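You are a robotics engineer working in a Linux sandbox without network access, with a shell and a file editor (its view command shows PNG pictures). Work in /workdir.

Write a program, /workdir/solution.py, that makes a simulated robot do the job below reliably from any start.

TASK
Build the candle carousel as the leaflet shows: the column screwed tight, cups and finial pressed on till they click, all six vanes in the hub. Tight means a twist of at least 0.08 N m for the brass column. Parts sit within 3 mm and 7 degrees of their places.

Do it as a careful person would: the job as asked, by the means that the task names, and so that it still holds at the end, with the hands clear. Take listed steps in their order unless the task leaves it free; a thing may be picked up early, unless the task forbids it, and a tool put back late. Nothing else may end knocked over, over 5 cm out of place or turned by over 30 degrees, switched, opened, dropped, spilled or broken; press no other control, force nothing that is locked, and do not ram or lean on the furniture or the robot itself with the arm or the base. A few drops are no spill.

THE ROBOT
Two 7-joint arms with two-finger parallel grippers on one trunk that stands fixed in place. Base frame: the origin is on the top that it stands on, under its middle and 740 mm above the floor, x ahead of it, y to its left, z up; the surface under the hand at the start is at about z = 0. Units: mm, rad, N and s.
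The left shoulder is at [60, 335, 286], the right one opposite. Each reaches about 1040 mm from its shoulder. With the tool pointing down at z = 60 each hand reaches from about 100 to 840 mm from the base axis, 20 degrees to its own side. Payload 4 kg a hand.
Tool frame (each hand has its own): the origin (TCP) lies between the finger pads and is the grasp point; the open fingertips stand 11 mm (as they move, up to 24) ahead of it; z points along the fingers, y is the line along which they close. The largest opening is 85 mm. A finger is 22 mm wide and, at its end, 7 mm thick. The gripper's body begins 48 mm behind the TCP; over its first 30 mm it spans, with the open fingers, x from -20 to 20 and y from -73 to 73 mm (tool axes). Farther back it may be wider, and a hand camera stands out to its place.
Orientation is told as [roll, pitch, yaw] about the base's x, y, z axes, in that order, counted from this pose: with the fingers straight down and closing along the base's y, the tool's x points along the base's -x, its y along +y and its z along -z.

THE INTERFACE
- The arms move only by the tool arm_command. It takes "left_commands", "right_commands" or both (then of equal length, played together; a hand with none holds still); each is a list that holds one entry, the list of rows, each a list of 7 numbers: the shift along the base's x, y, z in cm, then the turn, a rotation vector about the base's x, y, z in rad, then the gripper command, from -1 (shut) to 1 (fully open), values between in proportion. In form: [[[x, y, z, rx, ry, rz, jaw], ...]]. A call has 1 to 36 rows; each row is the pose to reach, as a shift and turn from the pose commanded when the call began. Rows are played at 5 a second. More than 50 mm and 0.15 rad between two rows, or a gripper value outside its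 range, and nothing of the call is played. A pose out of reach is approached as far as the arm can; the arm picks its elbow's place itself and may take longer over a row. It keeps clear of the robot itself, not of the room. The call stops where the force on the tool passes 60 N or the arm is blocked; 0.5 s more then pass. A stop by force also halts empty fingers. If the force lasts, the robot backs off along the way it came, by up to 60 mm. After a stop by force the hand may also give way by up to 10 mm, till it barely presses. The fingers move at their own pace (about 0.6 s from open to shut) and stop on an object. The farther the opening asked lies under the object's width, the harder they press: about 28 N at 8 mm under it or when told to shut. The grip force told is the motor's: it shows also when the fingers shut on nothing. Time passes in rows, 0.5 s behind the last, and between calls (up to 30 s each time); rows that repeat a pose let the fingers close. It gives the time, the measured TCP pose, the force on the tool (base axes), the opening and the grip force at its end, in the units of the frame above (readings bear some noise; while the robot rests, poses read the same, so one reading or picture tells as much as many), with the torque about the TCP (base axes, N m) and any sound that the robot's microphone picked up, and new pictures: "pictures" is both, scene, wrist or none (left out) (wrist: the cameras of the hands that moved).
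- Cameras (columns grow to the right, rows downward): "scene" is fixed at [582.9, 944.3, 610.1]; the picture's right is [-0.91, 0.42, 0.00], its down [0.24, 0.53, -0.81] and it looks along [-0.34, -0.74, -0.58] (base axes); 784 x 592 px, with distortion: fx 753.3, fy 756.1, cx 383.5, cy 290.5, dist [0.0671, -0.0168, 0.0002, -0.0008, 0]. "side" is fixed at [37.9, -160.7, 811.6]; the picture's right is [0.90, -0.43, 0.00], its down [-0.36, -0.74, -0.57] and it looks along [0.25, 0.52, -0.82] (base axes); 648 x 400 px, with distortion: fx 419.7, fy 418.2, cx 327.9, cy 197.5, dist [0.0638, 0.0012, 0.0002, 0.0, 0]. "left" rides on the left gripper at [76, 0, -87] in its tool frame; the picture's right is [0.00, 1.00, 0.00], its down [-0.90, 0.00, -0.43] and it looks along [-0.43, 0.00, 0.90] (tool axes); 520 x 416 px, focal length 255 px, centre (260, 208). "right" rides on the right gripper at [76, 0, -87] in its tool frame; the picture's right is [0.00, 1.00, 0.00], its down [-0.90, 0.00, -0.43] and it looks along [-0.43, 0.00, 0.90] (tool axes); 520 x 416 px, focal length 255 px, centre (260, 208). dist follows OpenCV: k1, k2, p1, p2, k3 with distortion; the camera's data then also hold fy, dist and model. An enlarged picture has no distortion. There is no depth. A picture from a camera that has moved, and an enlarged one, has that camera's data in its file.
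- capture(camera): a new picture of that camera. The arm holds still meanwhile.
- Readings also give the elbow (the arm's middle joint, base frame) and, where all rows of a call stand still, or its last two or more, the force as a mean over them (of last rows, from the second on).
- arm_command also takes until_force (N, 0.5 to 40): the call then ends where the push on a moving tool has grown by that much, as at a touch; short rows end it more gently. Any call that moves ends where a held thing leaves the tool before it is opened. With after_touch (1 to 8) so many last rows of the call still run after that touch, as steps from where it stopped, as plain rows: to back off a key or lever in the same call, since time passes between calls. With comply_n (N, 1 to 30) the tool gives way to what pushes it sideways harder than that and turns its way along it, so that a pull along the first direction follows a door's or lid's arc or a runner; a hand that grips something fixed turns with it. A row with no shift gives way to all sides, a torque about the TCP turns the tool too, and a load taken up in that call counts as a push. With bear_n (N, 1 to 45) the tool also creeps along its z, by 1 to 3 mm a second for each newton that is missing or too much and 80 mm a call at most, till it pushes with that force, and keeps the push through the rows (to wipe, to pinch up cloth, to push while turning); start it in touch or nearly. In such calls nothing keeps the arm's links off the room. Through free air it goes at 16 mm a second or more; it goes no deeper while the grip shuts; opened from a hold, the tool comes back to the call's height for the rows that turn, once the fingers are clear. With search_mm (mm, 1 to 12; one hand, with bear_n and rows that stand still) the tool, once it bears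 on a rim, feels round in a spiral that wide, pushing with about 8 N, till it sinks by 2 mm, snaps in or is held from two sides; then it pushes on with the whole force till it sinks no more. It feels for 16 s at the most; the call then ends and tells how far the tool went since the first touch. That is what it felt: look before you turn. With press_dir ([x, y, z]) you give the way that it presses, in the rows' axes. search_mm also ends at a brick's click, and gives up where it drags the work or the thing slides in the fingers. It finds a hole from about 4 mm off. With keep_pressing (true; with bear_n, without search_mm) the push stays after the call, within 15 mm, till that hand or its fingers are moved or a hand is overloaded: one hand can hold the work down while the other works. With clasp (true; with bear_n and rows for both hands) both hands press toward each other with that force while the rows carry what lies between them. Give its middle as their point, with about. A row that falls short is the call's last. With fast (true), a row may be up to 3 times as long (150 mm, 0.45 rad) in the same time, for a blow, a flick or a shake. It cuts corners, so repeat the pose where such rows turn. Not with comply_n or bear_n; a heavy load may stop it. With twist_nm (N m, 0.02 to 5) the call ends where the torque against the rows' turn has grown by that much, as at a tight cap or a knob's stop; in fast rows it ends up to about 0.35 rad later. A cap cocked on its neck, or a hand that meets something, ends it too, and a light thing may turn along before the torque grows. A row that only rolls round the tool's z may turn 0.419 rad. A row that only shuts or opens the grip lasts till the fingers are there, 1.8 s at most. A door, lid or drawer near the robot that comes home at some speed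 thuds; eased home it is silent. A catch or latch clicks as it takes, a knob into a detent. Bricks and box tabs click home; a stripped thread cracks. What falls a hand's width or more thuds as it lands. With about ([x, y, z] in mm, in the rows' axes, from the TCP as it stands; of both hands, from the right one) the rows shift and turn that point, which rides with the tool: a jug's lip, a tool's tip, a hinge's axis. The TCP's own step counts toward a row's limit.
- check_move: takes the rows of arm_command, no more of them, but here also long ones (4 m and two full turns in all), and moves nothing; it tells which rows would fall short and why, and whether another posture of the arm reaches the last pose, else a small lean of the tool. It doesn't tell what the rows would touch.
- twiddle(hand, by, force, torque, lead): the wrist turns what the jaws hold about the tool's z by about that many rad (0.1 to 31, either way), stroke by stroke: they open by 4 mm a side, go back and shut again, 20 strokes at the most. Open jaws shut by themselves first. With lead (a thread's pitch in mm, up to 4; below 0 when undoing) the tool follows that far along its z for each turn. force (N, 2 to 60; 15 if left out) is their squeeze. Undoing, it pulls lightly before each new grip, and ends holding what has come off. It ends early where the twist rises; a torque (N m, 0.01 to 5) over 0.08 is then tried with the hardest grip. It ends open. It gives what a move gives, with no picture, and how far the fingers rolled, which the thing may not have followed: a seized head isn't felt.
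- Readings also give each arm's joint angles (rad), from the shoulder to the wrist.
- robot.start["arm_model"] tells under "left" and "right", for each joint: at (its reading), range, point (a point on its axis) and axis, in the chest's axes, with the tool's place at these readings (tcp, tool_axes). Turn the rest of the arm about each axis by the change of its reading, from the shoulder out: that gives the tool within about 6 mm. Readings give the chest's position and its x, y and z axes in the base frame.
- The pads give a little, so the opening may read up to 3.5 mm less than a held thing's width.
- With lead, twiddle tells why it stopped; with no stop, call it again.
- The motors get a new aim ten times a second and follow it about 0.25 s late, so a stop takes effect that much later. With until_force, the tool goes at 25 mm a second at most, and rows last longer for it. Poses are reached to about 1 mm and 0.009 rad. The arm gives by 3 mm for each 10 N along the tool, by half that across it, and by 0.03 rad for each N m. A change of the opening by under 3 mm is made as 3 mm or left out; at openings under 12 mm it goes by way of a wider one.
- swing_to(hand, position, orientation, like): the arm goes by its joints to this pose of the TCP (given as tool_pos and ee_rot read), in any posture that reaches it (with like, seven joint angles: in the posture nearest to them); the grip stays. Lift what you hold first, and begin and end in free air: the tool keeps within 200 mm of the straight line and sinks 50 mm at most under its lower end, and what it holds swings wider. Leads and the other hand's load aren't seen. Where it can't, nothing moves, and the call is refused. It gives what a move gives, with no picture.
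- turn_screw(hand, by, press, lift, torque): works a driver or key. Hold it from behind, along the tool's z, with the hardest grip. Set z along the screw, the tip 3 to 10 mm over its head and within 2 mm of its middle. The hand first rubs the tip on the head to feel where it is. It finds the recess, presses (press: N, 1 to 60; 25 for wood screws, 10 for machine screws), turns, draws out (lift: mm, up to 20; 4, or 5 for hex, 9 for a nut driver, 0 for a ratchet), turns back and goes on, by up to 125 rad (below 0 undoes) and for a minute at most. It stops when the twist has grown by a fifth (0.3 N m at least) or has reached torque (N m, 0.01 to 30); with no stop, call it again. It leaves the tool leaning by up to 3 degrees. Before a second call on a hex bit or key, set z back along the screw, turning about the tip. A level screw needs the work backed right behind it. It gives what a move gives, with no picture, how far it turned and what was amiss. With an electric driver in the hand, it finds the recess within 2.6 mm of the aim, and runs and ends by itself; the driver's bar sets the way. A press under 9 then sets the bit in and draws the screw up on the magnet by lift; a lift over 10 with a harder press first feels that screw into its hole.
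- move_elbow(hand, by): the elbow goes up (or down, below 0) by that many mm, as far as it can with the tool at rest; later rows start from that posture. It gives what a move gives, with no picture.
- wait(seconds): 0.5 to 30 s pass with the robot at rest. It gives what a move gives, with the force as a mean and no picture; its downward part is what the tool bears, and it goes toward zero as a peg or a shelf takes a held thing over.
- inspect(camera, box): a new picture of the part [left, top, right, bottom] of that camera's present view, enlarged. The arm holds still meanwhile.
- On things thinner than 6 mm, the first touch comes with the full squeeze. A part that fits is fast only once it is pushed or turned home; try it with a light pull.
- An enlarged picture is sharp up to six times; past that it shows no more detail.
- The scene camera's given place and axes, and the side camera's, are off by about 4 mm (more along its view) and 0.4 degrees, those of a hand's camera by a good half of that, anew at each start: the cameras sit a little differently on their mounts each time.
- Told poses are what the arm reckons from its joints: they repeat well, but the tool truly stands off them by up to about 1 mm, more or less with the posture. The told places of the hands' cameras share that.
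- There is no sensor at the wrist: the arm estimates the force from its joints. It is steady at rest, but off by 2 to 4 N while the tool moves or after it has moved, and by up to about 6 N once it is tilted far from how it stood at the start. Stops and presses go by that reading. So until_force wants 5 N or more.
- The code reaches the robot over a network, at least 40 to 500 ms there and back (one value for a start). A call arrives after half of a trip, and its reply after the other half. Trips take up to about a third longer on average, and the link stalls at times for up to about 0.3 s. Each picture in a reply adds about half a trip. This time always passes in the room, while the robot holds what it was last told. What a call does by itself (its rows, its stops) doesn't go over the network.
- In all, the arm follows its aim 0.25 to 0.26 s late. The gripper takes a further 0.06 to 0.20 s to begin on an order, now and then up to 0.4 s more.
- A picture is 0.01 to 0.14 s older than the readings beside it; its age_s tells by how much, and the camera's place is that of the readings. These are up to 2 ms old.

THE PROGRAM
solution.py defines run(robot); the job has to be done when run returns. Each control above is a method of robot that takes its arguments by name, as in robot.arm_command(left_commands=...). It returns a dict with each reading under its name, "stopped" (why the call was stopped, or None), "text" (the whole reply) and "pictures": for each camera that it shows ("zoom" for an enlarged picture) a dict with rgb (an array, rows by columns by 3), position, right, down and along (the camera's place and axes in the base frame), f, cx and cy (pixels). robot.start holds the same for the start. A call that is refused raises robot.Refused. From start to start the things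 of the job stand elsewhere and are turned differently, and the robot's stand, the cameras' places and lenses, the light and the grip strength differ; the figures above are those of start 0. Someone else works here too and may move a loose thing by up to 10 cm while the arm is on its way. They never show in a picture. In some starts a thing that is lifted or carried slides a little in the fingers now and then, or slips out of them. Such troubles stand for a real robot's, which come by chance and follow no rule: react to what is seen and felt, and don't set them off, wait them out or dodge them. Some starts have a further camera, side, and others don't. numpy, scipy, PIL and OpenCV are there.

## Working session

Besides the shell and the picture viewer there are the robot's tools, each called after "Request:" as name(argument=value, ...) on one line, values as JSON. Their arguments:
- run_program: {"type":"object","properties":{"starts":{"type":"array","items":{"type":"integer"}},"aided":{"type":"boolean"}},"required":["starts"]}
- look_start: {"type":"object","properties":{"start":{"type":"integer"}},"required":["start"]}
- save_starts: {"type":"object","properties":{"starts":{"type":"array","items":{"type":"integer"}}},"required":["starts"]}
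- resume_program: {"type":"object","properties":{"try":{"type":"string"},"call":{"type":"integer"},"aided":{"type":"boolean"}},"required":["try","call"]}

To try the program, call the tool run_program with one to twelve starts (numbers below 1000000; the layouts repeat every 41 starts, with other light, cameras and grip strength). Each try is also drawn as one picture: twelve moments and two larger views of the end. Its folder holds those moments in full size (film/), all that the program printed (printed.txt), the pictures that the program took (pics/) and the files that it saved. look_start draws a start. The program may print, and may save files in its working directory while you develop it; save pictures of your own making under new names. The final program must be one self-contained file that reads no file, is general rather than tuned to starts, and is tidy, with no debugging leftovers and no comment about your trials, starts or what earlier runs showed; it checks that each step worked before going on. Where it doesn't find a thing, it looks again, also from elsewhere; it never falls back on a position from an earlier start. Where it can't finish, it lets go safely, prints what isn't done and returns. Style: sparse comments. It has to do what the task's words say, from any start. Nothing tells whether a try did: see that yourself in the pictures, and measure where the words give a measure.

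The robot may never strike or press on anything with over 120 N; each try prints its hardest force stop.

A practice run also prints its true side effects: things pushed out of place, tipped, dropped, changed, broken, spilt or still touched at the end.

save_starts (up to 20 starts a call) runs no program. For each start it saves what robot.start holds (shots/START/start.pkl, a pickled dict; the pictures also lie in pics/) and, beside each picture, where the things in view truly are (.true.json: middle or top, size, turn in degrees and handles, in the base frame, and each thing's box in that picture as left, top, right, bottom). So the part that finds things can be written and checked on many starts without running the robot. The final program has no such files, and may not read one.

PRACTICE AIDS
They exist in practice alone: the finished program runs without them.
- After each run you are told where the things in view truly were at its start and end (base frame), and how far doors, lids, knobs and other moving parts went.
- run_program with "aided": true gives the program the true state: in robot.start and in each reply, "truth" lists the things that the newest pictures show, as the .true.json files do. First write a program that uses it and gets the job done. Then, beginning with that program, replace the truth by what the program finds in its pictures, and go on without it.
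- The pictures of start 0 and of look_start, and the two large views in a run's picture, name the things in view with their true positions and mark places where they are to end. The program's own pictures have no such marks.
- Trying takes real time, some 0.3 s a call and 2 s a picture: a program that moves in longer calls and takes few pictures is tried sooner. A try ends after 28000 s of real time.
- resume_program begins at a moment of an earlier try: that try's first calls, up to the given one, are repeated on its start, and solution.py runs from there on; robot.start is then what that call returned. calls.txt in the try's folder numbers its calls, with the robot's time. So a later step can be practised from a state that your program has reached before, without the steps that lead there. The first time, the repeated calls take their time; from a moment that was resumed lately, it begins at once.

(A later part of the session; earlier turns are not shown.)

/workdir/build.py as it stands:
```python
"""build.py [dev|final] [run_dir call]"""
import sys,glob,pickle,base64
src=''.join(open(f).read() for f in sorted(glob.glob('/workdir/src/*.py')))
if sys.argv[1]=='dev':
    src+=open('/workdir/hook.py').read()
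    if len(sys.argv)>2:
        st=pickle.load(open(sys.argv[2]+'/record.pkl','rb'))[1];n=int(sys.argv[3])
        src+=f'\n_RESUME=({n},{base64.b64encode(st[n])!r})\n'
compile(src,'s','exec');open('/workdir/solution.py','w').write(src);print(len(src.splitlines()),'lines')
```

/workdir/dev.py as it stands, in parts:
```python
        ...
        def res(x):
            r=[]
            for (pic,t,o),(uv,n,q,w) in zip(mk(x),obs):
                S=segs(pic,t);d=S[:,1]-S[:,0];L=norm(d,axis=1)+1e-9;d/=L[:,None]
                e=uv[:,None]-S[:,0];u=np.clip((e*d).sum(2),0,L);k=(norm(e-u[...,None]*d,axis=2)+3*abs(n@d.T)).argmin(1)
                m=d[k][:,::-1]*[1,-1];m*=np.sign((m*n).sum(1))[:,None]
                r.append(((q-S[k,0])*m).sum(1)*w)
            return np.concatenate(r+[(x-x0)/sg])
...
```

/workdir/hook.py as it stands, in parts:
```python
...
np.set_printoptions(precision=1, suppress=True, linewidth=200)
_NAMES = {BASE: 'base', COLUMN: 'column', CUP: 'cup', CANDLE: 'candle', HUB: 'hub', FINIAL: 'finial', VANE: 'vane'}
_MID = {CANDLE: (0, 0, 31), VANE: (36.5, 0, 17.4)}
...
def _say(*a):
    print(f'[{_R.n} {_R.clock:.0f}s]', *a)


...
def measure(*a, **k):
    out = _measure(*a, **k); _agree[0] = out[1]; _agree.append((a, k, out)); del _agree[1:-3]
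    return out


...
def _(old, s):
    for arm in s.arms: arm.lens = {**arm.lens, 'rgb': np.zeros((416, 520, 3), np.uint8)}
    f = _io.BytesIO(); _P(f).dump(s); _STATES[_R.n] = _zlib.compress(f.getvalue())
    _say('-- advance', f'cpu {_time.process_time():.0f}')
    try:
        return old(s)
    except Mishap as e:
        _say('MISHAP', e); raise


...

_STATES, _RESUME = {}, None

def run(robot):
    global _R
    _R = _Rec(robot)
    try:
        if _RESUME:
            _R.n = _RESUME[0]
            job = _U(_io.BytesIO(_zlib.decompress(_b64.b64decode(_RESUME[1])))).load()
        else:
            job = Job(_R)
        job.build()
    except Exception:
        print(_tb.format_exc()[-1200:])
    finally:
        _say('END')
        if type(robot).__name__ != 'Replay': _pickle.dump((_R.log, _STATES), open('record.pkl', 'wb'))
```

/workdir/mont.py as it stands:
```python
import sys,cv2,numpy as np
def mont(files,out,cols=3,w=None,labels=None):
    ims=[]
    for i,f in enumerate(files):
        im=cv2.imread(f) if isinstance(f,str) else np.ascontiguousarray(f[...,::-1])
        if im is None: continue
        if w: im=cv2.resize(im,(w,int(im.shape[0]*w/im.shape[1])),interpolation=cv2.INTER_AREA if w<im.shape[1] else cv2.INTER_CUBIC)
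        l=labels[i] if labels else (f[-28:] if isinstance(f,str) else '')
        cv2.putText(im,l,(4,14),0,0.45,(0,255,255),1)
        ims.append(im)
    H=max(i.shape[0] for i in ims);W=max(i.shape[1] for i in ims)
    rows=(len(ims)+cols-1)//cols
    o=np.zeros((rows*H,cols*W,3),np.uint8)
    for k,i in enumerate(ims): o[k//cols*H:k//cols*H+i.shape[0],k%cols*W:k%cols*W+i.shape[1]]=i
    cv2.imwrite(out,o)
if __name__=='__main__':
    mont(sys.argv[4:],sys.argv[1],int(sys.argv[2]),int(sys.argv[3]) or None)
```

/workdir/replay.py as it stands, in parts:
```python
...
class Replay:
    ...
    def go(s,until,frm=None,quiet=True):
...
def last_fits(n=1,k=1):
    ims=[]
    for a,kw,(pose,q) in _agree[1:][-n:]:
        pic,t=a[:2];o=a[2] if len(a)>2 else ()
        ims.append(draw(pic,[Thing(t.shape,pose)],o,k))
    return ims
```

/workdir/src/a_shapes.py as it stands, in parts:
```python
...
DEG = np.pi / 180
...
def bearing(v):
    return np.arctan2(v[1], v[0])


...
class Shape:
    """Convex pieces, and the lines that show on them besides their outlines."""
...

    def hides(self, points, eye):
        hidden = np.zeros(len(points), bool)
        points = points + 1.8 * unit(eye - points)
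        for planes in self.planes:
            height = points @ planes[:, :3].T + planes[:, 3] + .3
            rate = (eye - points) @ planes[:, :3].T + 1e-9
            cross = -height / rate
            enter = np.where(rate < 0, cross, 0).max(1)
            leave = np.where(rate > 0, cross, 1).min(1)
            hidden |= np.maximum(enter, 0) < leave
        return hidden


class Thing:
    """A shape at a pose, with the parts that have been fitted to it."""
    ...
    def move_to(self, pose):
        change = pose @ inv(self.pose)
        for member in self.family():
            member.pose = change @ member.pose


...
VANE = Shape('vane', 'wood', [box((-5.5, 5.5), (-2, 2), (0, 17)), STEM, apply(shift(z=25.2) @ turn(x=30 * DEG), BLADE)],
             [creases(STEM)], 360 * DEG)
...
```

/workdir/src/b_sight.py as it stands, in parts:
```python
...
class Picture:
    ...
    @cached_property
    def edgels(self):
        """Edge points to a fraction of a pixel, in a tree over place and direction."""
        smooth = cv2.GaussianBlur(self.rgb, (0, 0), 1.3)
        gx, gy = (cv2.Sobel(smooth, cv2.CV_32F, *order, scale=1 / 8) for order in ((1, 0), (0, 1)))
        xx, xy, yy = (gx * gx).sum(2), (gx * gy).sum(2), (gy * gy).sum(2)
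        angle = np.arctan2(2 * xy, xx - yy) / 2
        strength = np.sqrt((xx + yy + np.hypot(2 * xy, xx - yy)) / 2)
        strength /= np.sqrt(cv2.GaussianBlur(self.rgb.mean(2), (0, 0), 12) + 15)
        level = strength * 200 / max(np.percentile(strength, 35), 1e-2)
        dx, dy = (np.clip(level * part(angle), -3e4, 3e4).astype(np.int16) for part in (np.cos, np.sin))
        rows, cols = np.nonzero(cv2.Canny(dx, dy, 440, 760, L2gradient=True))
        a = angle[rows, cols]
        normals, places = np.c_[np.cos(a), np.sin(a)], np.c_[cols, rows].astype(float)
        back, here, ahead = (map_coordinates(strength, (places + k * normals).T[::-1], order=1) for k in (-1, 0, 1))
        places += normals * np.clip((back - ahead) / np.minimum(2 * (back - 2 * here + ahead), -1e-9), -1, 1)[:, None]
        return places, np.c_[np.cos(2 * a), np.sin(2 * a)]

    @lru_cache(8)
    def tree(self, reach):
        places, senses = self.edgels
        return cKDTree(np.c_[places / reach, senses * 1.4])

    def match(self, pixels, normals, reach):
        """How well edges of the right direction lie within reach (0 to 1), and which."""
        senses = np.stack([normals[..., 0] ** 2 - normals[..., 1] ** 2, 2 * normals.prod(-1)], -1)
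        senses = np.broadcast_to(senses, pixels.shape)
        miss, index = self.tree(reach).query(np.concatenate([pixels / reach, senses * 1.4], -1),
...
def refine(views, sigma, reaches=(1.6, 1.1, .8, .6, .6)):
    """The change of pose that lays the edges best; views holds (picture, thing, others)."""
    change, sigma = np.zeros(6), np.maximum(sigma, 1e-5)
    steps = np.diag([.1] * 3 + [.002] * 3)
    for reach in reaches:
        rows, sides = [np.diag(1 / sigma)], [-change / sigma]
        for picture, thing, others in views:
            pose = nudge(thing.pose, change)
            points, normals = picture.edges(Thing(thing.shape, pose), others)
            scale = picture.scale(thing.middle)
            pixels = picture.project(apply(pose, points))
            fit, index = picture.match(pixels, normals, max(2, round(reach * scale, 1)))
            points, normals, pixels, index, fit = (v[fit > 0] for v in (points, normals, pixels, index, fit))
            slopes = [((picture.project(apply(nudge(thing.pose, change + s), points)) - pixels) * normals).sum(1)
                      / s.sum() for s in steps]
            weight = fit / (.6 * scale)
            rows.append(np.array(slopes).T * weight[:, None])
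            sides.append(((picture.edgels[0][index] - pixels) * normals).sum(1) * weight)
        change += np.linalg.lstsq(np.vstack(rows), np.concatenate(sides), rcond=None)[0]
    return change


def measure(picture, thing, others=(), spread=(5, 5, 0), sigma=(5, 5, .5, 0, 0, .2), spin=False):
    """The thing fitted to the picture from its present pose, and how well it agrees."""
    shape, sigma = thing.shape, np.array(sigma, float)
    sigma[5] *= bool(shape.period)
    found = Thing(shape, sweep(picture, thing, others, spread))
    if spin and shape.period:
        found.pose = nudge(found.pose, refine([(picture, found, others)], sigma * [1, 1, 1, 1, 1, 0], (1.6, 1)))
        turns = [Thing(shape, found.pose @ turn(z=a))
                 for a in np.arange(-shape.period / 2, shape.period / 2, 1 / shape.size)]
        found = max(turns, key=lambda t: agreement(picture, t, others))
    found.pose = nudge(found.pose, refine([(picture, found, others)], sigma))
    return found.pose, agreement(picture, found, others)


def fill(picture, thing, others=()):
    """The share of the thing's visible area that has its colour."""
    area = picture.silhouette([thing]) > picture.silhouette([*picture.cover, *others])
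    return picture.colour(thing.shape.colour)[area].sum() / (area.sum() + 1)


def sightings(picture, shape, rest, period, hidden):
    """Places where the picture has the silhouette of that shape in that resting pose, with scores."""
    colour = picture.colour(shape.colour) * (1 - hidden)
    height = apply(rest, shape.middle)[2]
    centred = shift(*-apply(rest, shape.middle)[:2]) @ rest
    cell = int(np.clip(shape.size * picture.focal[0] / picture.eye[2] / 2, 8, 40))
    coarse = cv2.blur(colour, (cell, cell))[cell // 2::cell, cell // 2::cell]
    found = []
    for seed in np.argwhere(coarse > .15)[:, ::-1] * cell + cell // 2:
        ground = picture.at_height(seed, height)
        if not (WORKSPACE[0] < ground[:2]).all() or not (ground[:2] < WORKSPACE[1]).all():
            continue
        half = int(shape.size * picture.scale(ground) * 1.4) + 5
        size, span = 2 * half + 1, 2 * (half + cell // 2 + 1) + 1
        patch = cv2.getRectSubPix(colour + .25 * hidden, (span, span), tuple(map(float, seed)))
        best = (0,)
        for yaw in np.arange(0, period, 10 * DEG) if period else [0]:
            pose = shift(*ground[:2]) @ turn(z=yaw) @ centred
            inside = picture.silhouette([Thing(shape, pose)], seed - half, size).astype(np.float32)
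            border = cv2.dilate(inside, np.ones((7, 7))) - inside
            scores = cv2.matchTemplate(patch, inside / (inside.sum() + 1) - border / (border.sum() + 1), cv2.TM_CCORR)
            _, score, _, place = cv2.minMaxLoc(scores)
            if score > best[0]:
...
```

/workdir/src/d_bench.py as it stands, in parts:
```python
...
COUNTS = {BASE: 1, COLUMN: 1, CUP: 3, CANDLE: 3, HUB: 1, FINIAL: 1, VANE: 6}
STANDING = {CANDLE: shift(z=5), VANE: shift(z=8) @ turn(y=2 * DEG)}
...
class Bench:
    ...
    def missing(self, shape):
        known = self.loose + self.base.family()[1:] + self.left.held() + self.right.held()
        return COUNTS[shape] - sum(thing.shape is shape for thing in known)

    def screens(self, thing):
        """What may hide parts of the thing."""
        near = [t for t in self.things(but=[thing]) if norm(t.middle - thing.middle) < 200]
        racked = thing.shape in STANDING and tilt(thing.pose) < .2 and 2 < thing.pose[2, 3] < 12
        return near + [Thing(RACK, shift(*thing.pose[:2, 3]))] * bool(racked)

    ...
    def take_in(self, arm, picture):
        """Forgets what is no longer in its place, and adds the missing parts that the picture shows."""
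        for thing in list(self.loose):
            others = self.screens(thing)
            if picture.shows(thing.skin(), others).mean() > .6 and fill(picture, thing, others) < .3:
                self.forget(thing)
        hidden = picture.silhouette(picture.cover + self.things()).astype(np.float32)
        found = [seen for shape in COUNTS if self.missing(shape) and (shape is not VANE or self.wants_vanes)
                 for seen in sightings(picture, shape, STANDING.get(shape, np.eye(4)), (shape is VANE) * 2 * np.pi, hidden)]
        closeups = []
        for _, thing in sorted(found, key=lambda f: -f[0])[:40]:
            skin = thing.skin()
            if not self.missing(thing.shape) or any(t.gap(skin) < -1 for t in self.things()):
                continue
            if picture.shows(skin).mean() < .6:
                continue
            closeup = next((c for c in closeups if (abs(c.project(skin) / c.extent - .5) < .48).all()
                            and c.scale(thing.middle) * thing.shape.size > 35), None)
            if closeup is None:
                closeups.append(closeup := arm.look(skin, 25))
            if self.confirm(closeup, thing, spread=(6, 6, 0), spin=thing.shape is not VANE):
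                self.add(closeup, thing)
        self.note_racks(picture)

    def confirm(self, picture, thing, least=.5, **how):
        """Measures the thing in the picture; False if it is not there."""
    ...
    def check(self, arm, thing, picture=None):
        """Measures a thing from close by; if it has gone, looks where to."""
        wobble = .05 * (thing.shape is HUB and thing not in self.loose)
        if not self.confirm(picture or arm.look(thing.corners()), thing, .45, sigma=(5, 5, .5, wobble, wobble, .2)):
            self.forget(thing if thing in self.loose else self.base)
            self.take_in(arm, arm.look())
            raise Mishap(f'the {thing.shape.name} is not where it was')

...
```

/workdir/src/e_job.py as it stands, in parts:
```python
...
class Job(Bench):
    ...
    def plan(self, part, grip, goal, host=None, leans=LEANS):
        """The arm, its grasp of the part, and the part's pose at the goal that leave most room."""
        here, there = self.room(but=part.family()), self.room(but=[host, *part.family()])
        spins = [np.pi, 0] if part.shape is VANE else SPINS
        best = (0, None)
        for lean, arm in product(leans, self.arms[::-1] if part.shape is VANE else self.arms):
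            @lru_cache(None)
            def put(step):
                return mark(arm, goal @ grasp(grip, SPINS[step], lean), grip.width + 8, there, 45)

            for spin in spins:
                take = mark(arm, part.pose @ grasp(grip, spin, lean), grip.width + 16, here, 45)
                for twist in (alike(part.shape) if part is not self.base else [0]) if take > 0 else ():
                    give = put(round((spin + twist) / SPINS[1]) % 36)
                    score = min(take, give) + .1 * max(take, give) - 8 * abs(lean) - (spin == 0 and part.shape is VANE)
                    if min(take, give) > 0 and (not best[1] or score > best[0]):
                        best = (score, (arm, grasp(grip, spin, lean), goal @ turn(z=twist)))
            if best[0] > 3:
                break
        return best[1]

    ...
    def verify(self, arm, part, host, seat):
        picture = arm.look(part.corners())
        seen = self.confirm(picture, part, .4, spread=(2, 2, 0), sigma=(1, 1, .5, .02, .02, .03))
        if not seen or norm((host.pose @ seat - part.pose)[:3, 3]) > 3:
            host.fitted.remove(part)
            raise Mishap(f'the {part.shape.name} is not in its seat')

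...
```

View /workdir/tmp/a.png

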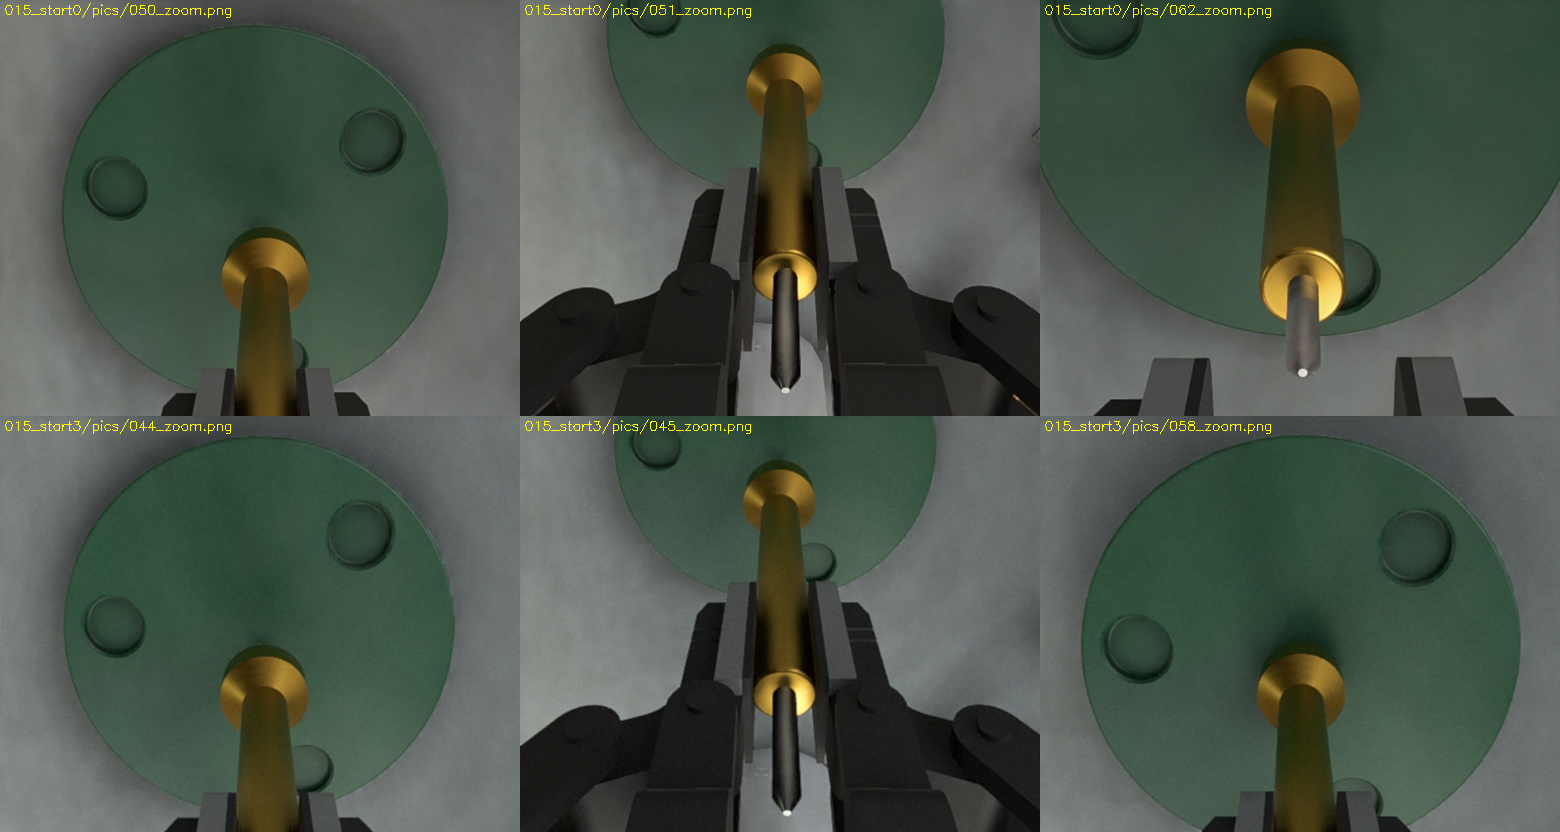

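```bash
cd /workdir && cat > ed.py <<'EOF'
def rep(f,*pairs):
    p='/workdir/'+f;s=open(p).read()
    for a,b in zip(pairs[::2],pairs[1::2]):
        assert s.count(a)==1,(f,s.count(a),a)
        s=s.replace(a,b)
    open(p,'w').write(s)
EOF
python - <<'EOF'
from ed import rep
rep('src/a_shapes.py',"""    def hides(self, points, eye):""","""    @lru_cache(None)
    def above(self, z):
        return Shape(self.name, self.colour, [np.maximum(p, (-np.inf, -np.inf, z)) for p in self.pieces])

    def hides(self, points, eye):""")
rep('src/b_sight.py',"weight = fit / (.6 * scale)","weight = fit / (.6 * scale) * np.sqrt(60 / max(len(fit), 60))",
"sigma=(5, 5, .5, 0, 0, .2)","sigma=(5, 5, 0, 0, 0, .2)")
rep('src/d_bench.py',"""        found = [seen for shape in COUNTS if self.missing(shape) and (shape is not VANE or self.wants_vanes)
                 for seen in sightings(picture, shape, STANDING.get(shape, np.eye(4)), (shape is VANE) * 2 * np.pi, hidden)]
""","""        found = []
        for shape in COUNTS:
            if self.missing(shape) and (shape is not VANE or self.wants_vanes):
                rest = STANDING.get(shape, np.eye(4))
                visible = shape.above(20 - rest[2, 3]) if shape in STANDING else shape
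                found += [(score, Thing(shape, thing.pose)) for score, thing in
                          sightings(picture, visible, rest, (shape is VANE) * 2 * np.pi, hidden)]
""","""            if self.confirm(closeup, thing, spread=(6, 6, 0), spin=thing.shape is not VANE):
""","""            if (self.confirm(closeup, thing, spread=(6, 6, 0), spin=thing.shape is not VANE)
                    and fill(closeup, thing, self.screens(thing)) > .15):
""","""        others = self.screens(thing)
        pose, agrees = measure(picture, thing, others, **how)
        if agrees < least or fill(picture, Thing(thing.shape, pose), others) < .4:
            return False
        thing.move_to(pose)
        return True
""","""        pose, agrees = measure(picture, thing, self.screens(thing), **how)
        if agrees > least:
            thing.move_to(pose)
        return agrees > least
""","fill(picture, thing, others) < .3:","fill(picture, thing, others) < .1:","sigma=(5, 5, .5, wobble","sigma=(5, 5, 0, wobble")
rep('src/e_job.py',"sigma=(1, 1, .5, .02","sigma=(1, 1, .3, .02")
rep('hook.py',"""    print(f'[{_R.n} {_R.clock:.0f}s]', *a)""","""    line = ' '.join(map(str, (f'[{_R.n} {_R.clock:.0f}s]', *a))); _LOG.append(line)
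    if type(_R.r).__name__ == 'Replay': print(line)""","_STATES, _RESUME = {}, None","_STATES, _RESUME, _LOG = {}, None, []",
"""_pickle.dump((_R.log, _STATES), open('record.pkl', 'wb'))""","""
            _pickle.dump((_R.log, _STATES), open('record.pkl', 'wb')); open('log.txt', 'w').write('\\n'.join(_LOG) + '\\n')""",
"""        _say('MISHAP', e); raise""","""        _say('MISHAP', e); _BAD.append(1)
        if len(_BAD) >= _MOST: raise SystemError('enough')
        raise""","_NAMES = {","_BAD, _MOST = [], 3\n_NAMES = {","print(_tb.format_exc()[-1200:])","print(_tb.format_exc()[-500:] if len(_BAD) < _MOST else 'enough')")
EOF
python build.py dev
```

```text
1356 lines
```

Request:
run_program(starts=[0,1,2,3], aided=true)

```text
start 0: the program ran to its end; ended at 574 s after 304 calls; force stops 0; side effects: none; picture: runs/016_start0/film.png
truly, at the start (base frame, mm): carousel base middle [274.0, 264.0, 15.0], turned -153.0 degrees; chime candle middle [587.0, 453.0, 36.0], turned -135.0 degrees; chime candle middle [555.0, 421.0, 36.0], turned -135.0 degrees; chime candle middle [523.0, 389.0, 36.0], turned -135.0 degrees; fan hub middle [255.0, 508.0, 18.0], turned -108.0 degrees; fan vane middle [90.0, 215.0, 24.0], turned -45.0 degrees; fan vane middle [51.0, 176.0, 24.0], turned -45.0 degrees; fan vane middle [12.0, 137.0, 24.0], turned -45.0 degrees; fan vane middle [206.0, 98.0, 24.0], turned -45.0 degrees; fan vane middle [167.0, 59.0, 24.0], turned -45.0 degrees; fan vane middle [128.0, 20.0, 24.0], turned -45.0 degrees; brass column middle [440.0, 301.0, 71.0], turned -125.0 degrees; brass cup middle [401.0, 434.0, 12.0], turned -112.0 degrees; brass cup middle [409.0, 347.0, 12.0], turned -136.0 degrees; brass cup middle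 [461.0, 448.0, 12.0], turned -152.0 degrees; flame finial middle [352.0, 463.0, 16.0], turned -121.0 degrees
truly, at the end (base frame, mm): carousel base middle [321.0, 248.0, 15.0], turned -104.0 degrees; chime candle middle [282.0, 207.0, 54.0], turned -129.0 degrees; chime candle middle [305.0, 301.0, 54.0], turned 111.0 degrees; chime candle middle [375.0, 234.0, 54.0], turned -9.0 degrees; fan hub middle [184.0, 438.0, 18.0], turned -107.0 degrees; fan vane middle [90.0, 215.0, 24.0], turned -45.0 degrees; fan vane middle [51.0, 176.0, 24.0], turned -45.0 degrees; fan vane middle [12.0, 137.0, 24.0], turned -45.0 degrees; fan vane middle [206.0, 98.0, 24.0], turned -45.0 degrees; fan vane middle [167.0, 59.0, 24.0], turned -45.0 degrees; fan vane middle [128.0, 20.0, 24.0], turned -45.0 degrees; brass column middle [321.0, 248.0, 91.0], turned -89.0 degrees; brass cup middle [282.0, 207.0, 27.0], turned 94.0 degrees; brass cup middle [305.0, 301.0, 27.0], turned -39.0 degrees; brass cup middle [375.0, 234.0, 27.0], turned -167.0 degrees; flame finial middle [352.0, 463.0, 16.0], turned -121.0 degrees
the right arm was stopped: stopped in row 10 (right hand): the arm was blocked (hand on the other arm); the commanded pose is now the measured one; looking again
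the base is not where it was; looking again
enough

start 1: the program ran to its end; ended at 183 s after 152 calls; force stops 0; side effects: none; picture: runs/016_start1/film.png
truly, at the start (base frame, mm): carousel base middle [304.0, 220.0, 15.0], turned -144.0 degrees; chime candle middle [587.0, 453.0, 36.0], turned -135.0 degrees; chime candle middle [555.0, 421.0, 36.0], turned -135.0 degrees; chime candle middle [523.0, 389.0, 36.0], turned -135.0 degrees; fan hub middle [228.0, 469.0, 18.0], turned -106.0 degrees; fan vane middle [89.0, 215.0, 24.0], turned -45.0 degrees; fan vane middle [51.0, 176.0, 24.0], turned -45.0 degrees; fan vane middle [12.0, 137.0, 24.0], turned -45.0 degrees; fan vane middle [206.0, 98.0, 24.0], turned -45.0 degrees; fan vane middle [167.0, 59.0, 24.0], turned -45.0 degrees; fan vane middle [128.0, 20.0, 24.0], turned -45.0 degrees; brass column middle [454.0, 255.0, 71.0], turned -149.0 degrees; brass cup middle [454.0, 373.0, 12.0], turned -141.0 degrees; brass cup middle [371.0, 367.0, 12.0], turned -154.0 degrees; brass cup middle [488.0, 441.0, 12.0], turned -120.0 degrees; flame finial middle [275.0, 525.0, 16.0], turned -170.0 degrees
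truly, at the end (base frame, mm): carousel base middle [304.0, 218.0, 15.0], turned -144.0 degrees; chime candle middle [587.0, 453.0, 36.0], turned -135.0 degrees; chime candle middle [555.0, 421.0, 36.0], turned -135.0 degrees; chime candle middle [523.0, 389.0, 36.0], turned -135.0 degrees; fan hub middle [228.0, 469.0, 18.0], turned -106.0 degrees; fan vane middle [89.0, 215.0, 24.0], turned -45.0 degrees; fan vane middle [51.0, 176.0, 24.0], turned -45.0 degrees; fan vane middle [12.0, 137.0, 24.0], turned -45.0 degrees; fan vane middle [206.0, 98.0, 24.0], turned -45.0 degrees; fan vane middle [167.0, 59.0, 24.0], turned -45.0 degrees; fan vane middle [128.0, 20.0, 24.0], turned -45.0 degrees; brass column middle [304.0, 218.0, 95.0], turned -163.0 degrees; brass cup middle [454.0, 373.0, 12.0], turned -141.0 degrees; brass cup middle [371.0, 367.0, 12.0], turned -154.0 degrees; brass cup middle [488.0, 441.0, 12.0], turned -120.0 degrees; flame finial middle [275.0, 525.0, 16.0], turned -170.0 degrees
it found no way there; nothing moved; looking again
it found no way there; nothing moved; looking again
it found no way there; nothing moved; looking again
it found no way there; nothing moved; looking again
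it found no way there; nothing moved; looking again
it found no way there; nothing moved; looking again
it found no way there; nothing moved; looking again
it found no way there; nothing moved; looking again
not done: column not made fast, 3 x cup not fitted, 3 x candle not fitted, 1 x hub not fitted, 1 x finial not fitted, 6 x vane not fitted

start 2: the program ran to its end; ended at 139 s after 82 calls; force stops 0; side effects: none; picture: runs/016_start2/film.png
truly, at the start (base frame, mm): carousel base middle [253.0, 258.0, 15.0], turned -158.0 degrees; chime candle middle [587.0, 453.0, 36.0], turned -135.0 degrees; chime candle middle [555.0, 421.0, 36.0], turned -135.0 degrees; chime candle middle [523.0, 389.0, 36.0], turned -135.0 degrees; fan hub middle [247.0, 467.0, 18.0], turned -150.0 degrees; fan vane middle [90.0, 215.0, 24.0], turned -45.0 degrees; fan vane middle [51.0, 176.0, 24.0], turned -45.0 degrees; fan vane middle [12.0, 137.0, 24.0], turned -45.0 degrees; fan vane middle [206.0, 98.0, 24.0], turned -45.0 degrees; fan vane middle [167.0, 59.0, 24.0], turned -45.0 degrees; fan vane middle [128.0, 20.0, 24.0], turned -45.0 degrees; brass column middle [442.0, 295.0, 71.0], turned -111.0 degrees; brass cup middle [404.0, 361.0, 12.0], turned -102.0 degrees; brass cup middle [441.0, 514.0, 12.0], turned -130.0 degrees; brass cup middle [546.0, 496.0, 12.0], turned -144.0 degrees; flame finial middle [318.0, 587.0, 16.0], turned -168.0 degrees
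truly, at the end (base frame, mm): carousel base middle [253.0, 258.0, 15.0], turned -158.0 degrees; chime candle middle [587.0, 453.0, 36.0], turned -135.0 degrees; chime candle middle [555.0, 421.0, 36.0], turned -135.0 degrees; chime candle middle [523.0, 389.0, 36.0], turned -135.0 degrees; fan hub middle [247.0, 467.0, 18.0], turned -150.0 degrees; fan vane middle [90.0, 215.0, 24.0], turned -45.0 degrees; fan vane middle [51.0, 176.0, 24.0], turned -45.0 degrees; fan vane middle [12.0, 137.0, 24.0], turned -45.0 degrees; fan vane middle [206.0, 98.0, 24.0], turned -45.0 degrees; fan vane middle [167.0, 59.0, 24.0], turned -45.0 degrees; fan vane middle [128.0, 20.0, 24.0], turned -45.0 degrees; brass column middle [253.0, 258.0, 95.0], turned -119.0 degrees; brass cup middle [404.0, 361.0, 12.0], turned -102.0 degrees; brass cup middle [441.0, 514.0, 12.0], turned -130.0 degrees; brass cup middle [546.0, 496.0, 12.0], turned -144.0 degrees; flame finial middle [318.0, 587.0, 16.0], turned -168.0 degrees
no clear way for the right hand; looking again
no clear way for the right hand; looking again
enough

start 3: the program ran to its end; ended at 131 s after 80 calls; force stops 0; side effects: none; picture: runs/016_start3/film.png
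truly, at the start (base frame, mm): carousel base middle [305.0, 281.0, 15.0], turned -141.0 degrees; chime candle middle [587.0, 453.0, 36.0], turned -135.0 degrees; chime candle middle [555.0, 421.0, 36.0], turned -135.0 degrees; chime candle middle [523.0, 389.0, 36.0], turned -135.0 degrees; fan hub middle [263.0, 489.0, 18.0], turned -124.0 degrees; fan vane middle [89.0, 215.0, 24.0], turned -45.0 degrees; fan vane middle [51.0, 176.0, 24.0], turned -45.0 degrees; fan vane middle [12.0, 137.0, 24.0], turned -45.0 degrees; fan vane middle [206.0, 98.0, 24.0], turned -45.0 degrees; fan vane middle [167.0, 59.0, 24.0], turned -45.0 degrees; fan vane middle [128.0, 20.0, 24.0], turned -45.0 degrees; brass column middle [454.0, 371.0, 71.0], turned -118.0 degrees; brass cup middle [399.0, 390.0, 12.0], turned -126.0 degrees; brass cup middle [404.0, 457.0, 12.0], turned -139.0 degrees; brass cup middle [469.0, 556.0, 12.0], turned -154.0 degrees; flame finial middle [286.0, 583.0, 16.0], turned -105.0 degrees
truly, at the end (base frame, mm): carousel base middle [306.0, 282.0, 15.0], turned -141.0 degrees; chime candle middle [587.0, 453.0, 36.0], turned -135.0 degrees; chime candle middle [555.0, 421.0, 36.0], turned -135.0 degrees; chime candle middle [523.0, 389.0, 36.0], turned -135.0 degrees; fan hub middle [263.0, 489.0, 18.0], turned -124.0 degrees; fan vane middle [89.0, 215.0, 24.0], turned -45.0 degrees; fan vane middle [51.0, 176.0, 24.0], turned -45.0 degrees; fan vane middle [12.0, 137.0, 24.0], turned -45.0 degrees; fan vane middle [206.0, 98.0, 24.0], turned -45.0 degrees; fan vane middle [167.0, 59.0, 24.0], turned -45.0 degrees; fan vane middle [128.0, 20.0, 24.0], turned -45.0 degrees; brass column middle [306.0, 282.0, 95.0], turned -139.0 degrees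; brass cup middle [399.0, 390.0, 12.0], turned -126.0 degrees; brass cup middle [404.0, 457.0, 12.0], turned -139.0 degrees; brass cup middle [469.0, 556.0, 12.0], turned -154.0 degrees; flame finial middle [286.0, 583.0, 16.0], turned -105.0 degrees
no clear way for the right hand; looking again
no clear way for the right hand; looking again
enough
```

```bash
cd /workdir && cut -c1-150 runs/016_start0/log.txt | sed -n '14,200p'; echo; grep -v "confirm\|reject" runs/016_start1/log.txt | head -20 | cut -c1-220
```

```text
[29 32s]   confirm column 0.65 at [439.3 301.1  70.5] err [-0.7  0.1 -0.5] tilt 0.0/0 yaw -0/-125.0
[42 51s]   confirm base 0.66 at [273.7 264.7  15. ] err [-0.3  0.7  0. ] tilt 0.0/0 yaw 58/-153.0
[43 51s]   load column 0.63 moved [-0.1 -0.2 -0. ] at [274.1 262.5 125.2] err [-0.9  0.5  0.2] tilt 0.3/0 yaw -12/-137.0 op 14.0
[46 57s]   feel off [1.1 0.1 0.4] F [-2.3 -0.9  0.1]
[49 60s]   confirm column 0.67 at [274.6 265.5  94.6] err [-0.4  0.5 -0.4] tilt 0.2/0 yaw -12/-138.0
[49 60s] -- advance cpu 3
[49 60s] TIGHTEN column
[52 62s]   confirm column 0.67 at [274.5 265.3  94.6] err [-0.5  0.3 -0.4] tilt 0.2/0 yaw -12/-138.0
[64 86s] stopped arm_command stopped in row 7 (right hand): the force on the tool changed by as much as was asked; the 
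[64 86s]   feel off [-0.1  0.3  7.4] F [-0.2  0.1  1.2]
[66 153s] twiddle 17.279 6
[67 203s] stopped twiddle the twist at the wrist rose to the torque asked for
[67 203s] twiddle 7.418 5
[68 204s] SWING right [207.4 229.7  56.1] [ 190. -110.  360.]
[69 207s] stopped arm_command stopped in row 10 (right hand): the arm was blocked (hand on the other arm); the commanded
[69 207s] MISHAP the right arm was stopped: stopped in row 10 (right hand): the arm was blocked (hand on the other arm); the commanded pose is now the
[69 207s] -- advance cpu 3
[69 207s] TIGHTEN column
[76 217s]   confirm column 0.60 at [275.3 264.7  94.6] err [ 0.3 -1.3  3.6] tilt 0.2/0 yaw -12/-137.0
[86 238s] stopped arm_command stopped in row 7 (right hand): the force on the tool changed by as much as was asked; the 
[86 238s]   feel off [ 0.6 -0.2  7.5] F [-1.4 -0.1  0.3]
[88 251s] stopped twiddle the twist at the wrist rose to the torque asked for
[88 251s] twiddle 0.035 2
[89 253s] SWING right [207.9 229.9  56.6] [ 190. -110.  360.]
[96 264s]   confirm base 0.59 at [276.7 265.3  15. ] err [ 0.7 -0.7  0. ] tilt 0.0/0 yaw 56/-154.0
[97 264s]   confirm column 0.67 at [276.5 265.3  90.9] err [ 0.5 -0.7 -0.1] tilt 0.2/0 yaw 56/-139.0
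[97 264s] -- advance cpu 4
[97 264s] SHIFT_BASE
[97 264s] PICK left base [276.7 265.3   0. ] lean 0 yaw 136
[100 270s]   confirm base 0.68 at [275.8 265.6  15. ] err [-0.2 -0.4  0. ] tilt 0.0/0 yaw 56/-154.0
[112 288s]   feel off [0.5 0.1 0.7] F [-2.2 -0.5 -3.7]
[115 290s]   confirm base 0.53 at [321.  248.1  15.4] err [-0.   0.1  0.4] tilt 0.3/0 yaw 106/-104.0
[115 290s] PICK left cup [409.3 346.2   0. ] lean 10 yaw 180
[118 294s]   confirm cup 0.89 at [408.2 347.5  12. ] err [-0.8  0.5 -0. ] tilt 0.0/0 yaw 0/-136.0
[129 311s]   confirm base 0.64 at [321.1 247.2  15.4] err [ 0.1 -0.8  0.4] tilt 0.3/0 yaw 106/-104.0
[130 311s]   load cup 0.77 moved [-0.1 -0.1 -0.1] at [305.3 302.3  77.7] err [ 0.3 -0.7 -0.3] tilt 0.6/1 yaw 96/-40.0 op 26.8
[134 318s]   feel off [ 0.7 -0.3  0.3] F [-0.6 -2.   0.3]
[137 321s]   confirm cup 0.89 at [305.3 301.   28.5] err [0.3 0.  0.5] tilt 0.4/0 yaw 97/-39.0
[137 321s] -- advance cpu 5
[137 321s] PRESS cup
[144 335s] heard snap
[145 336s] -- advance cpu 5
[145 336s] PICK left cup [401.  432.7   0. ] lean 10 yaw -160
[148 340s]   confirm cup 0.88 at [400.2 433.8  12. ] err [-0.8 -0.2 -0. ] tilt 0.0/0 yaw -0/-112.0
[160 361s]   confirm base 0.54 at [321.5 247.4  15.4] err [ 0.5 -0.6  0.4] tilt 0.3/0 yaw 106/-104.0
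[161 361s]   load cup 0.69 moved [-0.5 -0.3  0.1] at [283.2 205.7  77.6] err [ 0.2 -0.3 -0.4] tilt 0.3/0 yaw -153/94.0 op 26.8
[166 369s]   feel off [-0.5  0.2  0.1] F [ 0.1 -0.2 -3.2]
[169 372s]   confirm cup 0.88 at [282.7 207.   28.5] err [ 0.7 -0.   0.5] tilt 0.7/0 yaw -153/94.0
[169 372s] -- advance cpu 6
[169 372s] PRESS cup
[175 385s] heard snap
[176 387s] -- advance cpu 6
[176 387s] PICK left cup [461.3 447.   -0. ] lean 10 yaw -170
[179 391s]   confirm cup 0.89 at [460.9 447.1  12. ] err [-0.1 -0.9 -0. ] tilt 0.0/0 yaw -0/-152.0
[190 406s]   confirm base 0.59 at [320.4 248.   15.4] err [-0.6  0.   0.4] tilt 0.3/0 yaw 106/-104.0
[191 406s]   load cup 0.77 moved [-0.5 -0.1  0.1] at [375.4 234.2  77.2] err [-0.6  0.2  0.2] tilt 0.4/0 yaw -14/-166.0 op 26.8
[194 412s]   feel off [0.3 0.1 0.6] F [-1.1 -1.1 -1.7]
[197 414s]   confirm cup 0.89 at [375.4 234.7  28.5] err [-0.6 -0.3  0.5] tilt 0.2/0 yaw -14/-166.0
[197 414s] -- advance cpu 6
[197 414s] PRESS cup
[201 425s] heard snap
[202 427s] -- advance cpu 6
[202 427s] PICK left candle [523.3 389.    5. ] lean 0 yaw -170
[205 432s]   confirm candle 0.84 at [523.6 389.1  36. ] err [0.6 0.1 0. ] tilt 0.0/0 yaw -0/-135.0
[217 450s]   reject base 0.42 at [320.4 248.   15.4] err [-0.6  0.   0.4] tilt 0.3/0 yaw 106/-104.0
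[219 450s]   reject base 0.41 at [324.6 244.5  15. ] err [ 3.6 -3.5  0. ] tilt 0.0/0 yaw 0/-104.0
[219 450s] MISHAP the base is not where it was
[219 450s] -- advance cpu 7
[219 450s] SEARCH base
[224 459s]   reject base 0.44 at [320.6 248.2  15. ] err [-0.4  0.2 -0. ] tilt 0.0/0 yaw 0/-104.0
[228 462s]   reject base 0.45 at [320.4 244.9  15. ] err [-0.6 -3.1  0. ] tilt 0.0/0 yaw 0/-104.0
[228 462s]   reject base 0.14 at [316.3 256.5  15. ] err [-4.7  8.5  0. ] tilt 0.0/0 yaw 0/-104.0
[232 468s]   reject base 0.44 at [319.8 250.   15. ] err [-1.2  2.   0. ] tilt 0.0/0 yaw 0/-104.0
[236 472s]   confirm base 0.52 at [321.6 245.1  15. ] err [ 0.6 -2.9  0. ] tilt 0.0/0 yaw -13/-104.0
[239 477s]   confirm base 0.53 at [321.1 246.7  15. ] err [ 0.1 -1.3  0. ] tilt 0.0/0 yaw -14/-104.0
[240 477s]   load candle 0.68 moved [-0.9 -0.3  0.2] at [376.1 231.2 104.8] err [ 0.1 -0.8 -0.2] tilt 0.1/1 yaw 127/-9.0 op 12.8
[240 477s]   confirm cup 0.85 at [375.3 233.7  27. ] err [-0.7 -0.3  0. ] tilt 0.3/0 yaw -24/-166.0
[245 487s]   feel off [ 0.5 -0.1  0.1] F [-0.5 -0.5  0. ]
[248 490s]   confirm candle 0.83 at [375.2 233.9  53.9] err [ 0.2 -0.1 -0.1] tilt 0.1/0 yaw 127/-9.0
[248 490s] -- advance cpu 9
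[248 490s] PICK left candle [554.9 420.9   5. ] lean 0 yaw -170
[251 496s]   confirm candle 0.84 at [555.6 420.9  36. ] err [ 0.6 -0.1 -0. ] tilt 0.0/0 yaw 0/-135.0
[264 515s]   confirm base 0.65 at [321.5 247.8  15. ] err [ 0.5 -0.2  0. ] tilt 0.0/0 yaw -14/-104.0
[265 515s]   load candle 0.68 moved [-1.  -0.3  0.2] at [305.4 302.1 104.9] err [-0.6  0.1 -0.1] tilt 0.8/1 yaw -113/112.0 op 12.8
[265 515s]   confirm cup 0.77 at [305.6 301.6  26.9] err [ 0.6  0.6 -0.1] tilt 0.9/0 yaw 87/-39.0
[271 527s]   feel off [-0.1 -0.   0.5] F [-1.1 -1.1  3.6]
[274 530s]   confirm candle 0.86 at [305.6 300.6  54.1] err [ 0.6 -0.4  0.1] tilt 0.8/0 yaw -113/111.0
[274 530s] -- advance cpu 10
[274 530s] PICK left candle [586.5 452.8   5. ] lean 0 yaw -170
[277 535s]   confirm candle 0.83 at [586.7 452.6  36. ] err [-0.3 -0.4  0. ] tilt 0.0/0 yaw 0/-135.0
[289 554s]   confirm base 0.59 at [320.4 247.5  15. ] err [-0.6 -0.5  0. ] tilt 0.0/0 yaw -14/-104.0
[290 554s]   load candle 0.70 moved [-0.2  0.   0.1] at [282.4 206.9 104.6] err [-0.6 -0.1 -0.4] tilt 0.2/0 yaw 6/-129.0 op 12.8
[290 554s]   confirm cup 0.87 at [281.9 207.   27.3] err [-0.1  0.   0.3] tilt 0.1/0 yaw -134/94.0
[296 565s]   feel off [ 0.  -0.3 -0.1] F [-0.3 -2.9 -1.6]
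[299 568s]   confirm candle 0.84 at [282.7 207.3  53.9] err [ 0.7  0.3 -0.1] tilt 0.0/0 yaw 6/-129.0
[299 568s] -- advance cpu 11
[299 568s] PICK left hub [254.7 507.6   0. ] lean 0 yaw -148
[302 573s]   reject hub 0.04 at [254.7 507.6  17.5] err [70.7 69.6 -0.5] tilt 0.0/0 yaw 12/-107.0
[304 573s]   confirm hub 0.78 at [183.8 437.1  17.5] err [-0.2 -0.9 -0.5] tilt 0.0/0 yaw 13/-107.0
[304 573s] MISHAP the hub is not where it was
[304 573s] END

[0 0s] -- advance cpu 0
[17 14s] SEARCH base column cup candle hub finial
[30 29s] PICK left column [454.8 253.   -0. ] lean 0 yaw 170
[47 52s]   load column 0.61 moved [0.2 0.  0. ] at [304.2 218.1 125.3] err [-1.8  0.1  0.3] tilt 0.3/0 yaw -14/-163.0 op 13.6
[50 58s]   feel off [-0.2 -0.1  0.2] F [ 0.2 -0.3 -0.3]
[53 61s] -- advance cpu 3
[53 61s] TIGHTEN column
[62 74s] SWING right [ 190.1 -110.2  359.2] [222.6 296.9 101.9]
[64 75s] REFUSED swing_to it found no way there; nothing moved
[64 75s] -- advance cpu 3
[64 75s] TIGHTEN column
[76 91s] SWING right [ 190.4 -110.3  380.6] [222.6 296.9 101.9]
[78 92s] REFUSED swing_to it found no way there; nothing moved
[78 92s] -- advance cpu 3
[78 92s] TIGHTEN column
[87 104s] SWING right [ 190.4 -110.3  380.6] [222.6 296.9 101.9]
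[89 106s] REFUSED swing_to it found no way there; nothing moved
[89 106s] -- advance cpu 3
[89 106s] TIGHTEN column
[98 118s] SWING right [ 190.4 -110.3  380.6] [222.6 296.9 101.9]
```

```bash
cd /workdir && cat > t8.py <<'EOF'
exec(open('/workdir/replay.py').read())
ims=[]
R=Replay('016_start0')
for n in (42,115,160,217,232,289):
    job=R.go(n);ims+=last_fits(1)
mont(ims,'tmp/a.png',3)
EOF
python t8.py
```

```text
(no output)
```

View /workdir/tmp/a.png

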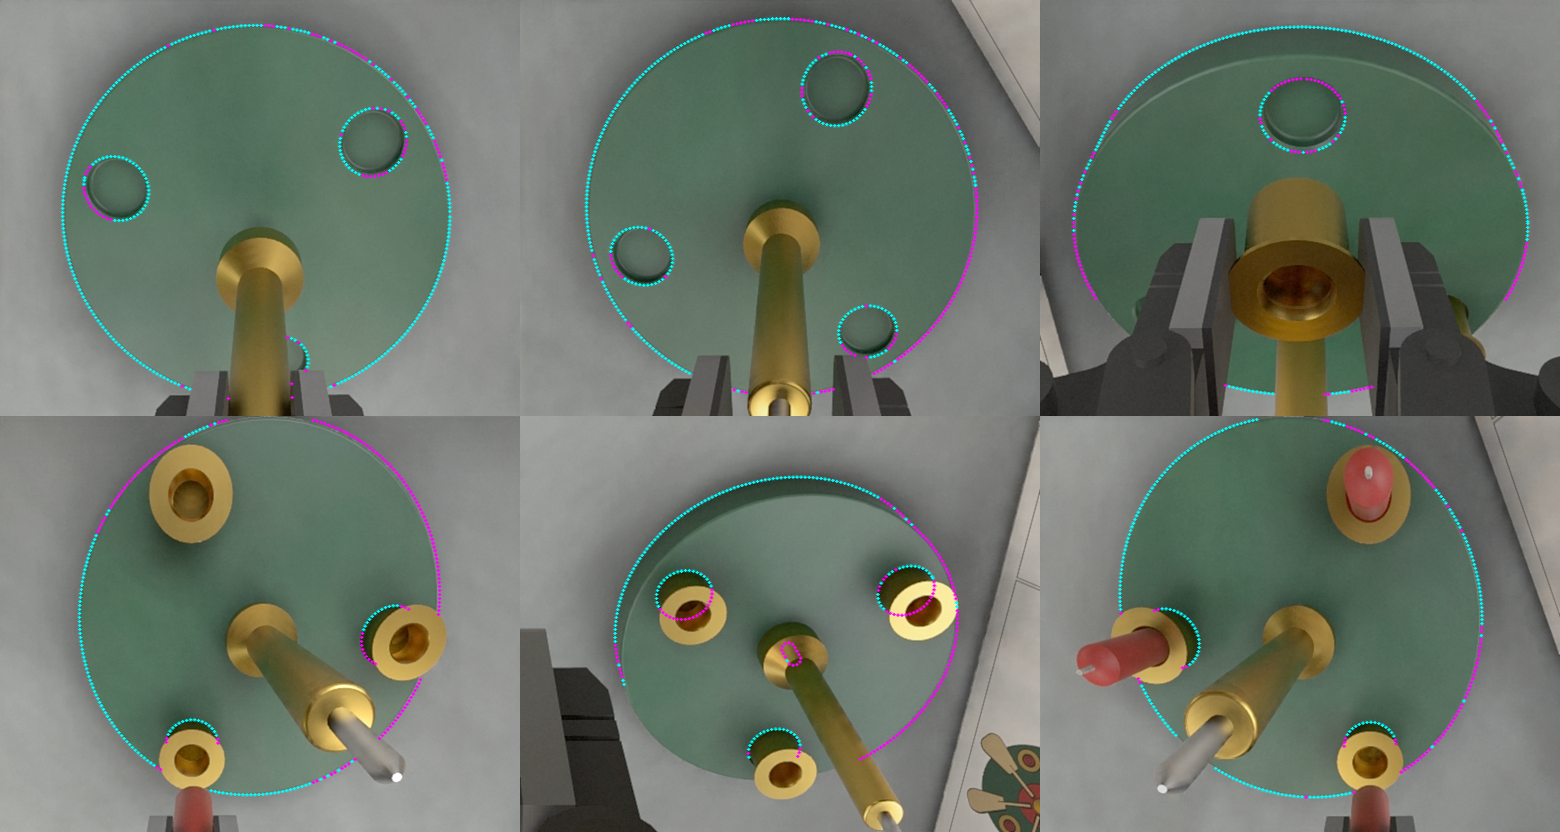

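```bash
cd /workdir && cat > t9.py <<'EOF'
exec(open('/workdir/replay.py').read())
data=[]
m0=measure
def measure(*a,**k):
    out=m0(*a,**k)
    if a[1].shape.colour: data.append((a[0],copy.copy(a[0].cover),Thing(a[1].shape,out[0]),[Thing(o.shape,o.pose) for o in (a[2] if len(a)>2 else ())],out[1]))
    return out
for s,n in ((0,304),(1,55),(2,55),(3,55)):
    R=Replay(f'016_start{s}');job=R.go(n,0)
    L=job.leaflet;print(s,L and (L.pose[:3,3],bearing(L.pose[:3,0])/DEG,L.shape.low,L.shape.high))
import inspect as I
src=open('src/b_sight.py').read()
body=src[src.index('    def edgels(self):'):src.index('    @lru_cache(8)\n    def tree')]
import textwrap
for gain,blur in ((1,1.3),(2,1.3),(3,1.3),(3,2),(4,2),(5,2.5)):
    b=textwrap.dedent(body).replace("smooth = cv2.GaussianBlur(self.rgb, (0, 0), 1.3)",f"grey=self.rgb.mean(2,keepdims=True);smooth = cv2.GaussianBlur(grey, (0, 0), 1.3)[...,None]+{gain}*cv2.GaussianBlur(self.rgb-grey, (0, 0), {blur})")
    exec(b);res={};cnt=[]
    for pic,cover,t,o,q in data:
        if q<.4: continue
        p=copy.copy(pic);p.cover=cover;p.__dict__['edgels']=edgels(p)
        pose,q=m0(p,t,o,spread=(1,1,0));res.setdefault(t.shape.name,[]).append((q,norm(pose[:3,3]-t.pose[:3,3])));cnt.append(len(p.edgels[0]))
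    print(gain,blur,int(np.mean(cnt)),{k:'%.2f/%.2f d%.2f'%(np.mean(v,0)[0],np.min(v,0)[0],np.mean(v,0)[1]) for k,v in res.items()})
EOF
python t9.py
```

```text
Traceback (most recent call last):
  File "/workdir/hook.py", line 114, in _
    return old(s)
  File "/workdir/src/e_job.py", line 76, in advance
    self.install(shape, *self.free_seats(shape)[0])
    ~~~~~~~~~~~~^^^^^^^^^^^^^^^^^^^^^^^^^^^^^^^^^^^
  File "/workdir/src/e_job.py", line 196, in install
    arm = arm or self.fetch(shape, host.pose @ seat, host)
                 ~~~~~~~~~~^^^^^^^^^^^^^^^^^^^^^^^^^^^^^^^
  File "/workdir/src/e_job.py", line 169, in fetch
    self.pick(plan[0], part, plan[1], GRIPS[shape])
    ~~~~~~~~~^^^^^^^^^^^^^^^^^^^^^^^^^^^^^^^^^^^^^^
  File "/workdir/hook.py", line 53, in <lambda>
    old = getattr(cls, name); setattr(cls, name, lambda *a, **k: f(old, *a, **k))
                                                                 ~^^^^^^^^^^^^^^
  File "/workdir/hook.py", line 82, in _
    old(s, arm, part, rel, grip)
    ~~~^^^^^^^^^^^^^^^^^^^^^^^^^
  File "/workdir/src/e_job.py", line 136, in pick
    self.reach_for(arm, part, relative, grip.width + 16)
    ~~~~~~~~~~~~~~^^^^^^^^^^^^^^^^^^^^^^^^^^^^^^^^^^^^^^
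  File "/workdir/src/e_job.py", line 127, in reach_for
    self.check(arm, part)
    ~~~~~~~~~~^^^^^^^^^^^
  File "/workdir/src/d_bench.py", line 178, in check
    raise Mishap(f'the {thing.shape.name} is not where it was')
Mishap: the hub is not where it was

During handling of the above exception, another exception occurred:

Traceback (most recent call last):
  File "/workdir/t9.py", line 9, in <module>
    R=Replay(f'016_start{s}');job=R.go(n,0)
                                  ~~~~^^^^^
  File "<string>", line 51, in go
  File "/workdir/src/e_job.py", line 57, in build
    if not self.advance():
           ~~~~~~~~~~~~^^
  File "/workdir/hook.py", line 53, in <lambda>
    old = getattr(cls, name); setattr(cls, name, lambda *a, **k: f(old, *a, **k))
                                                                 ~^^^^^^^^^^^^^^
  File "/workdir/hook.py", line 117, in _
    if len(_BAD) >= _MOST: raise SystemError('enough')
                           ^^^^^^^^^^^^^^^^^^^^^^^^^^^
SystemError: enough
```

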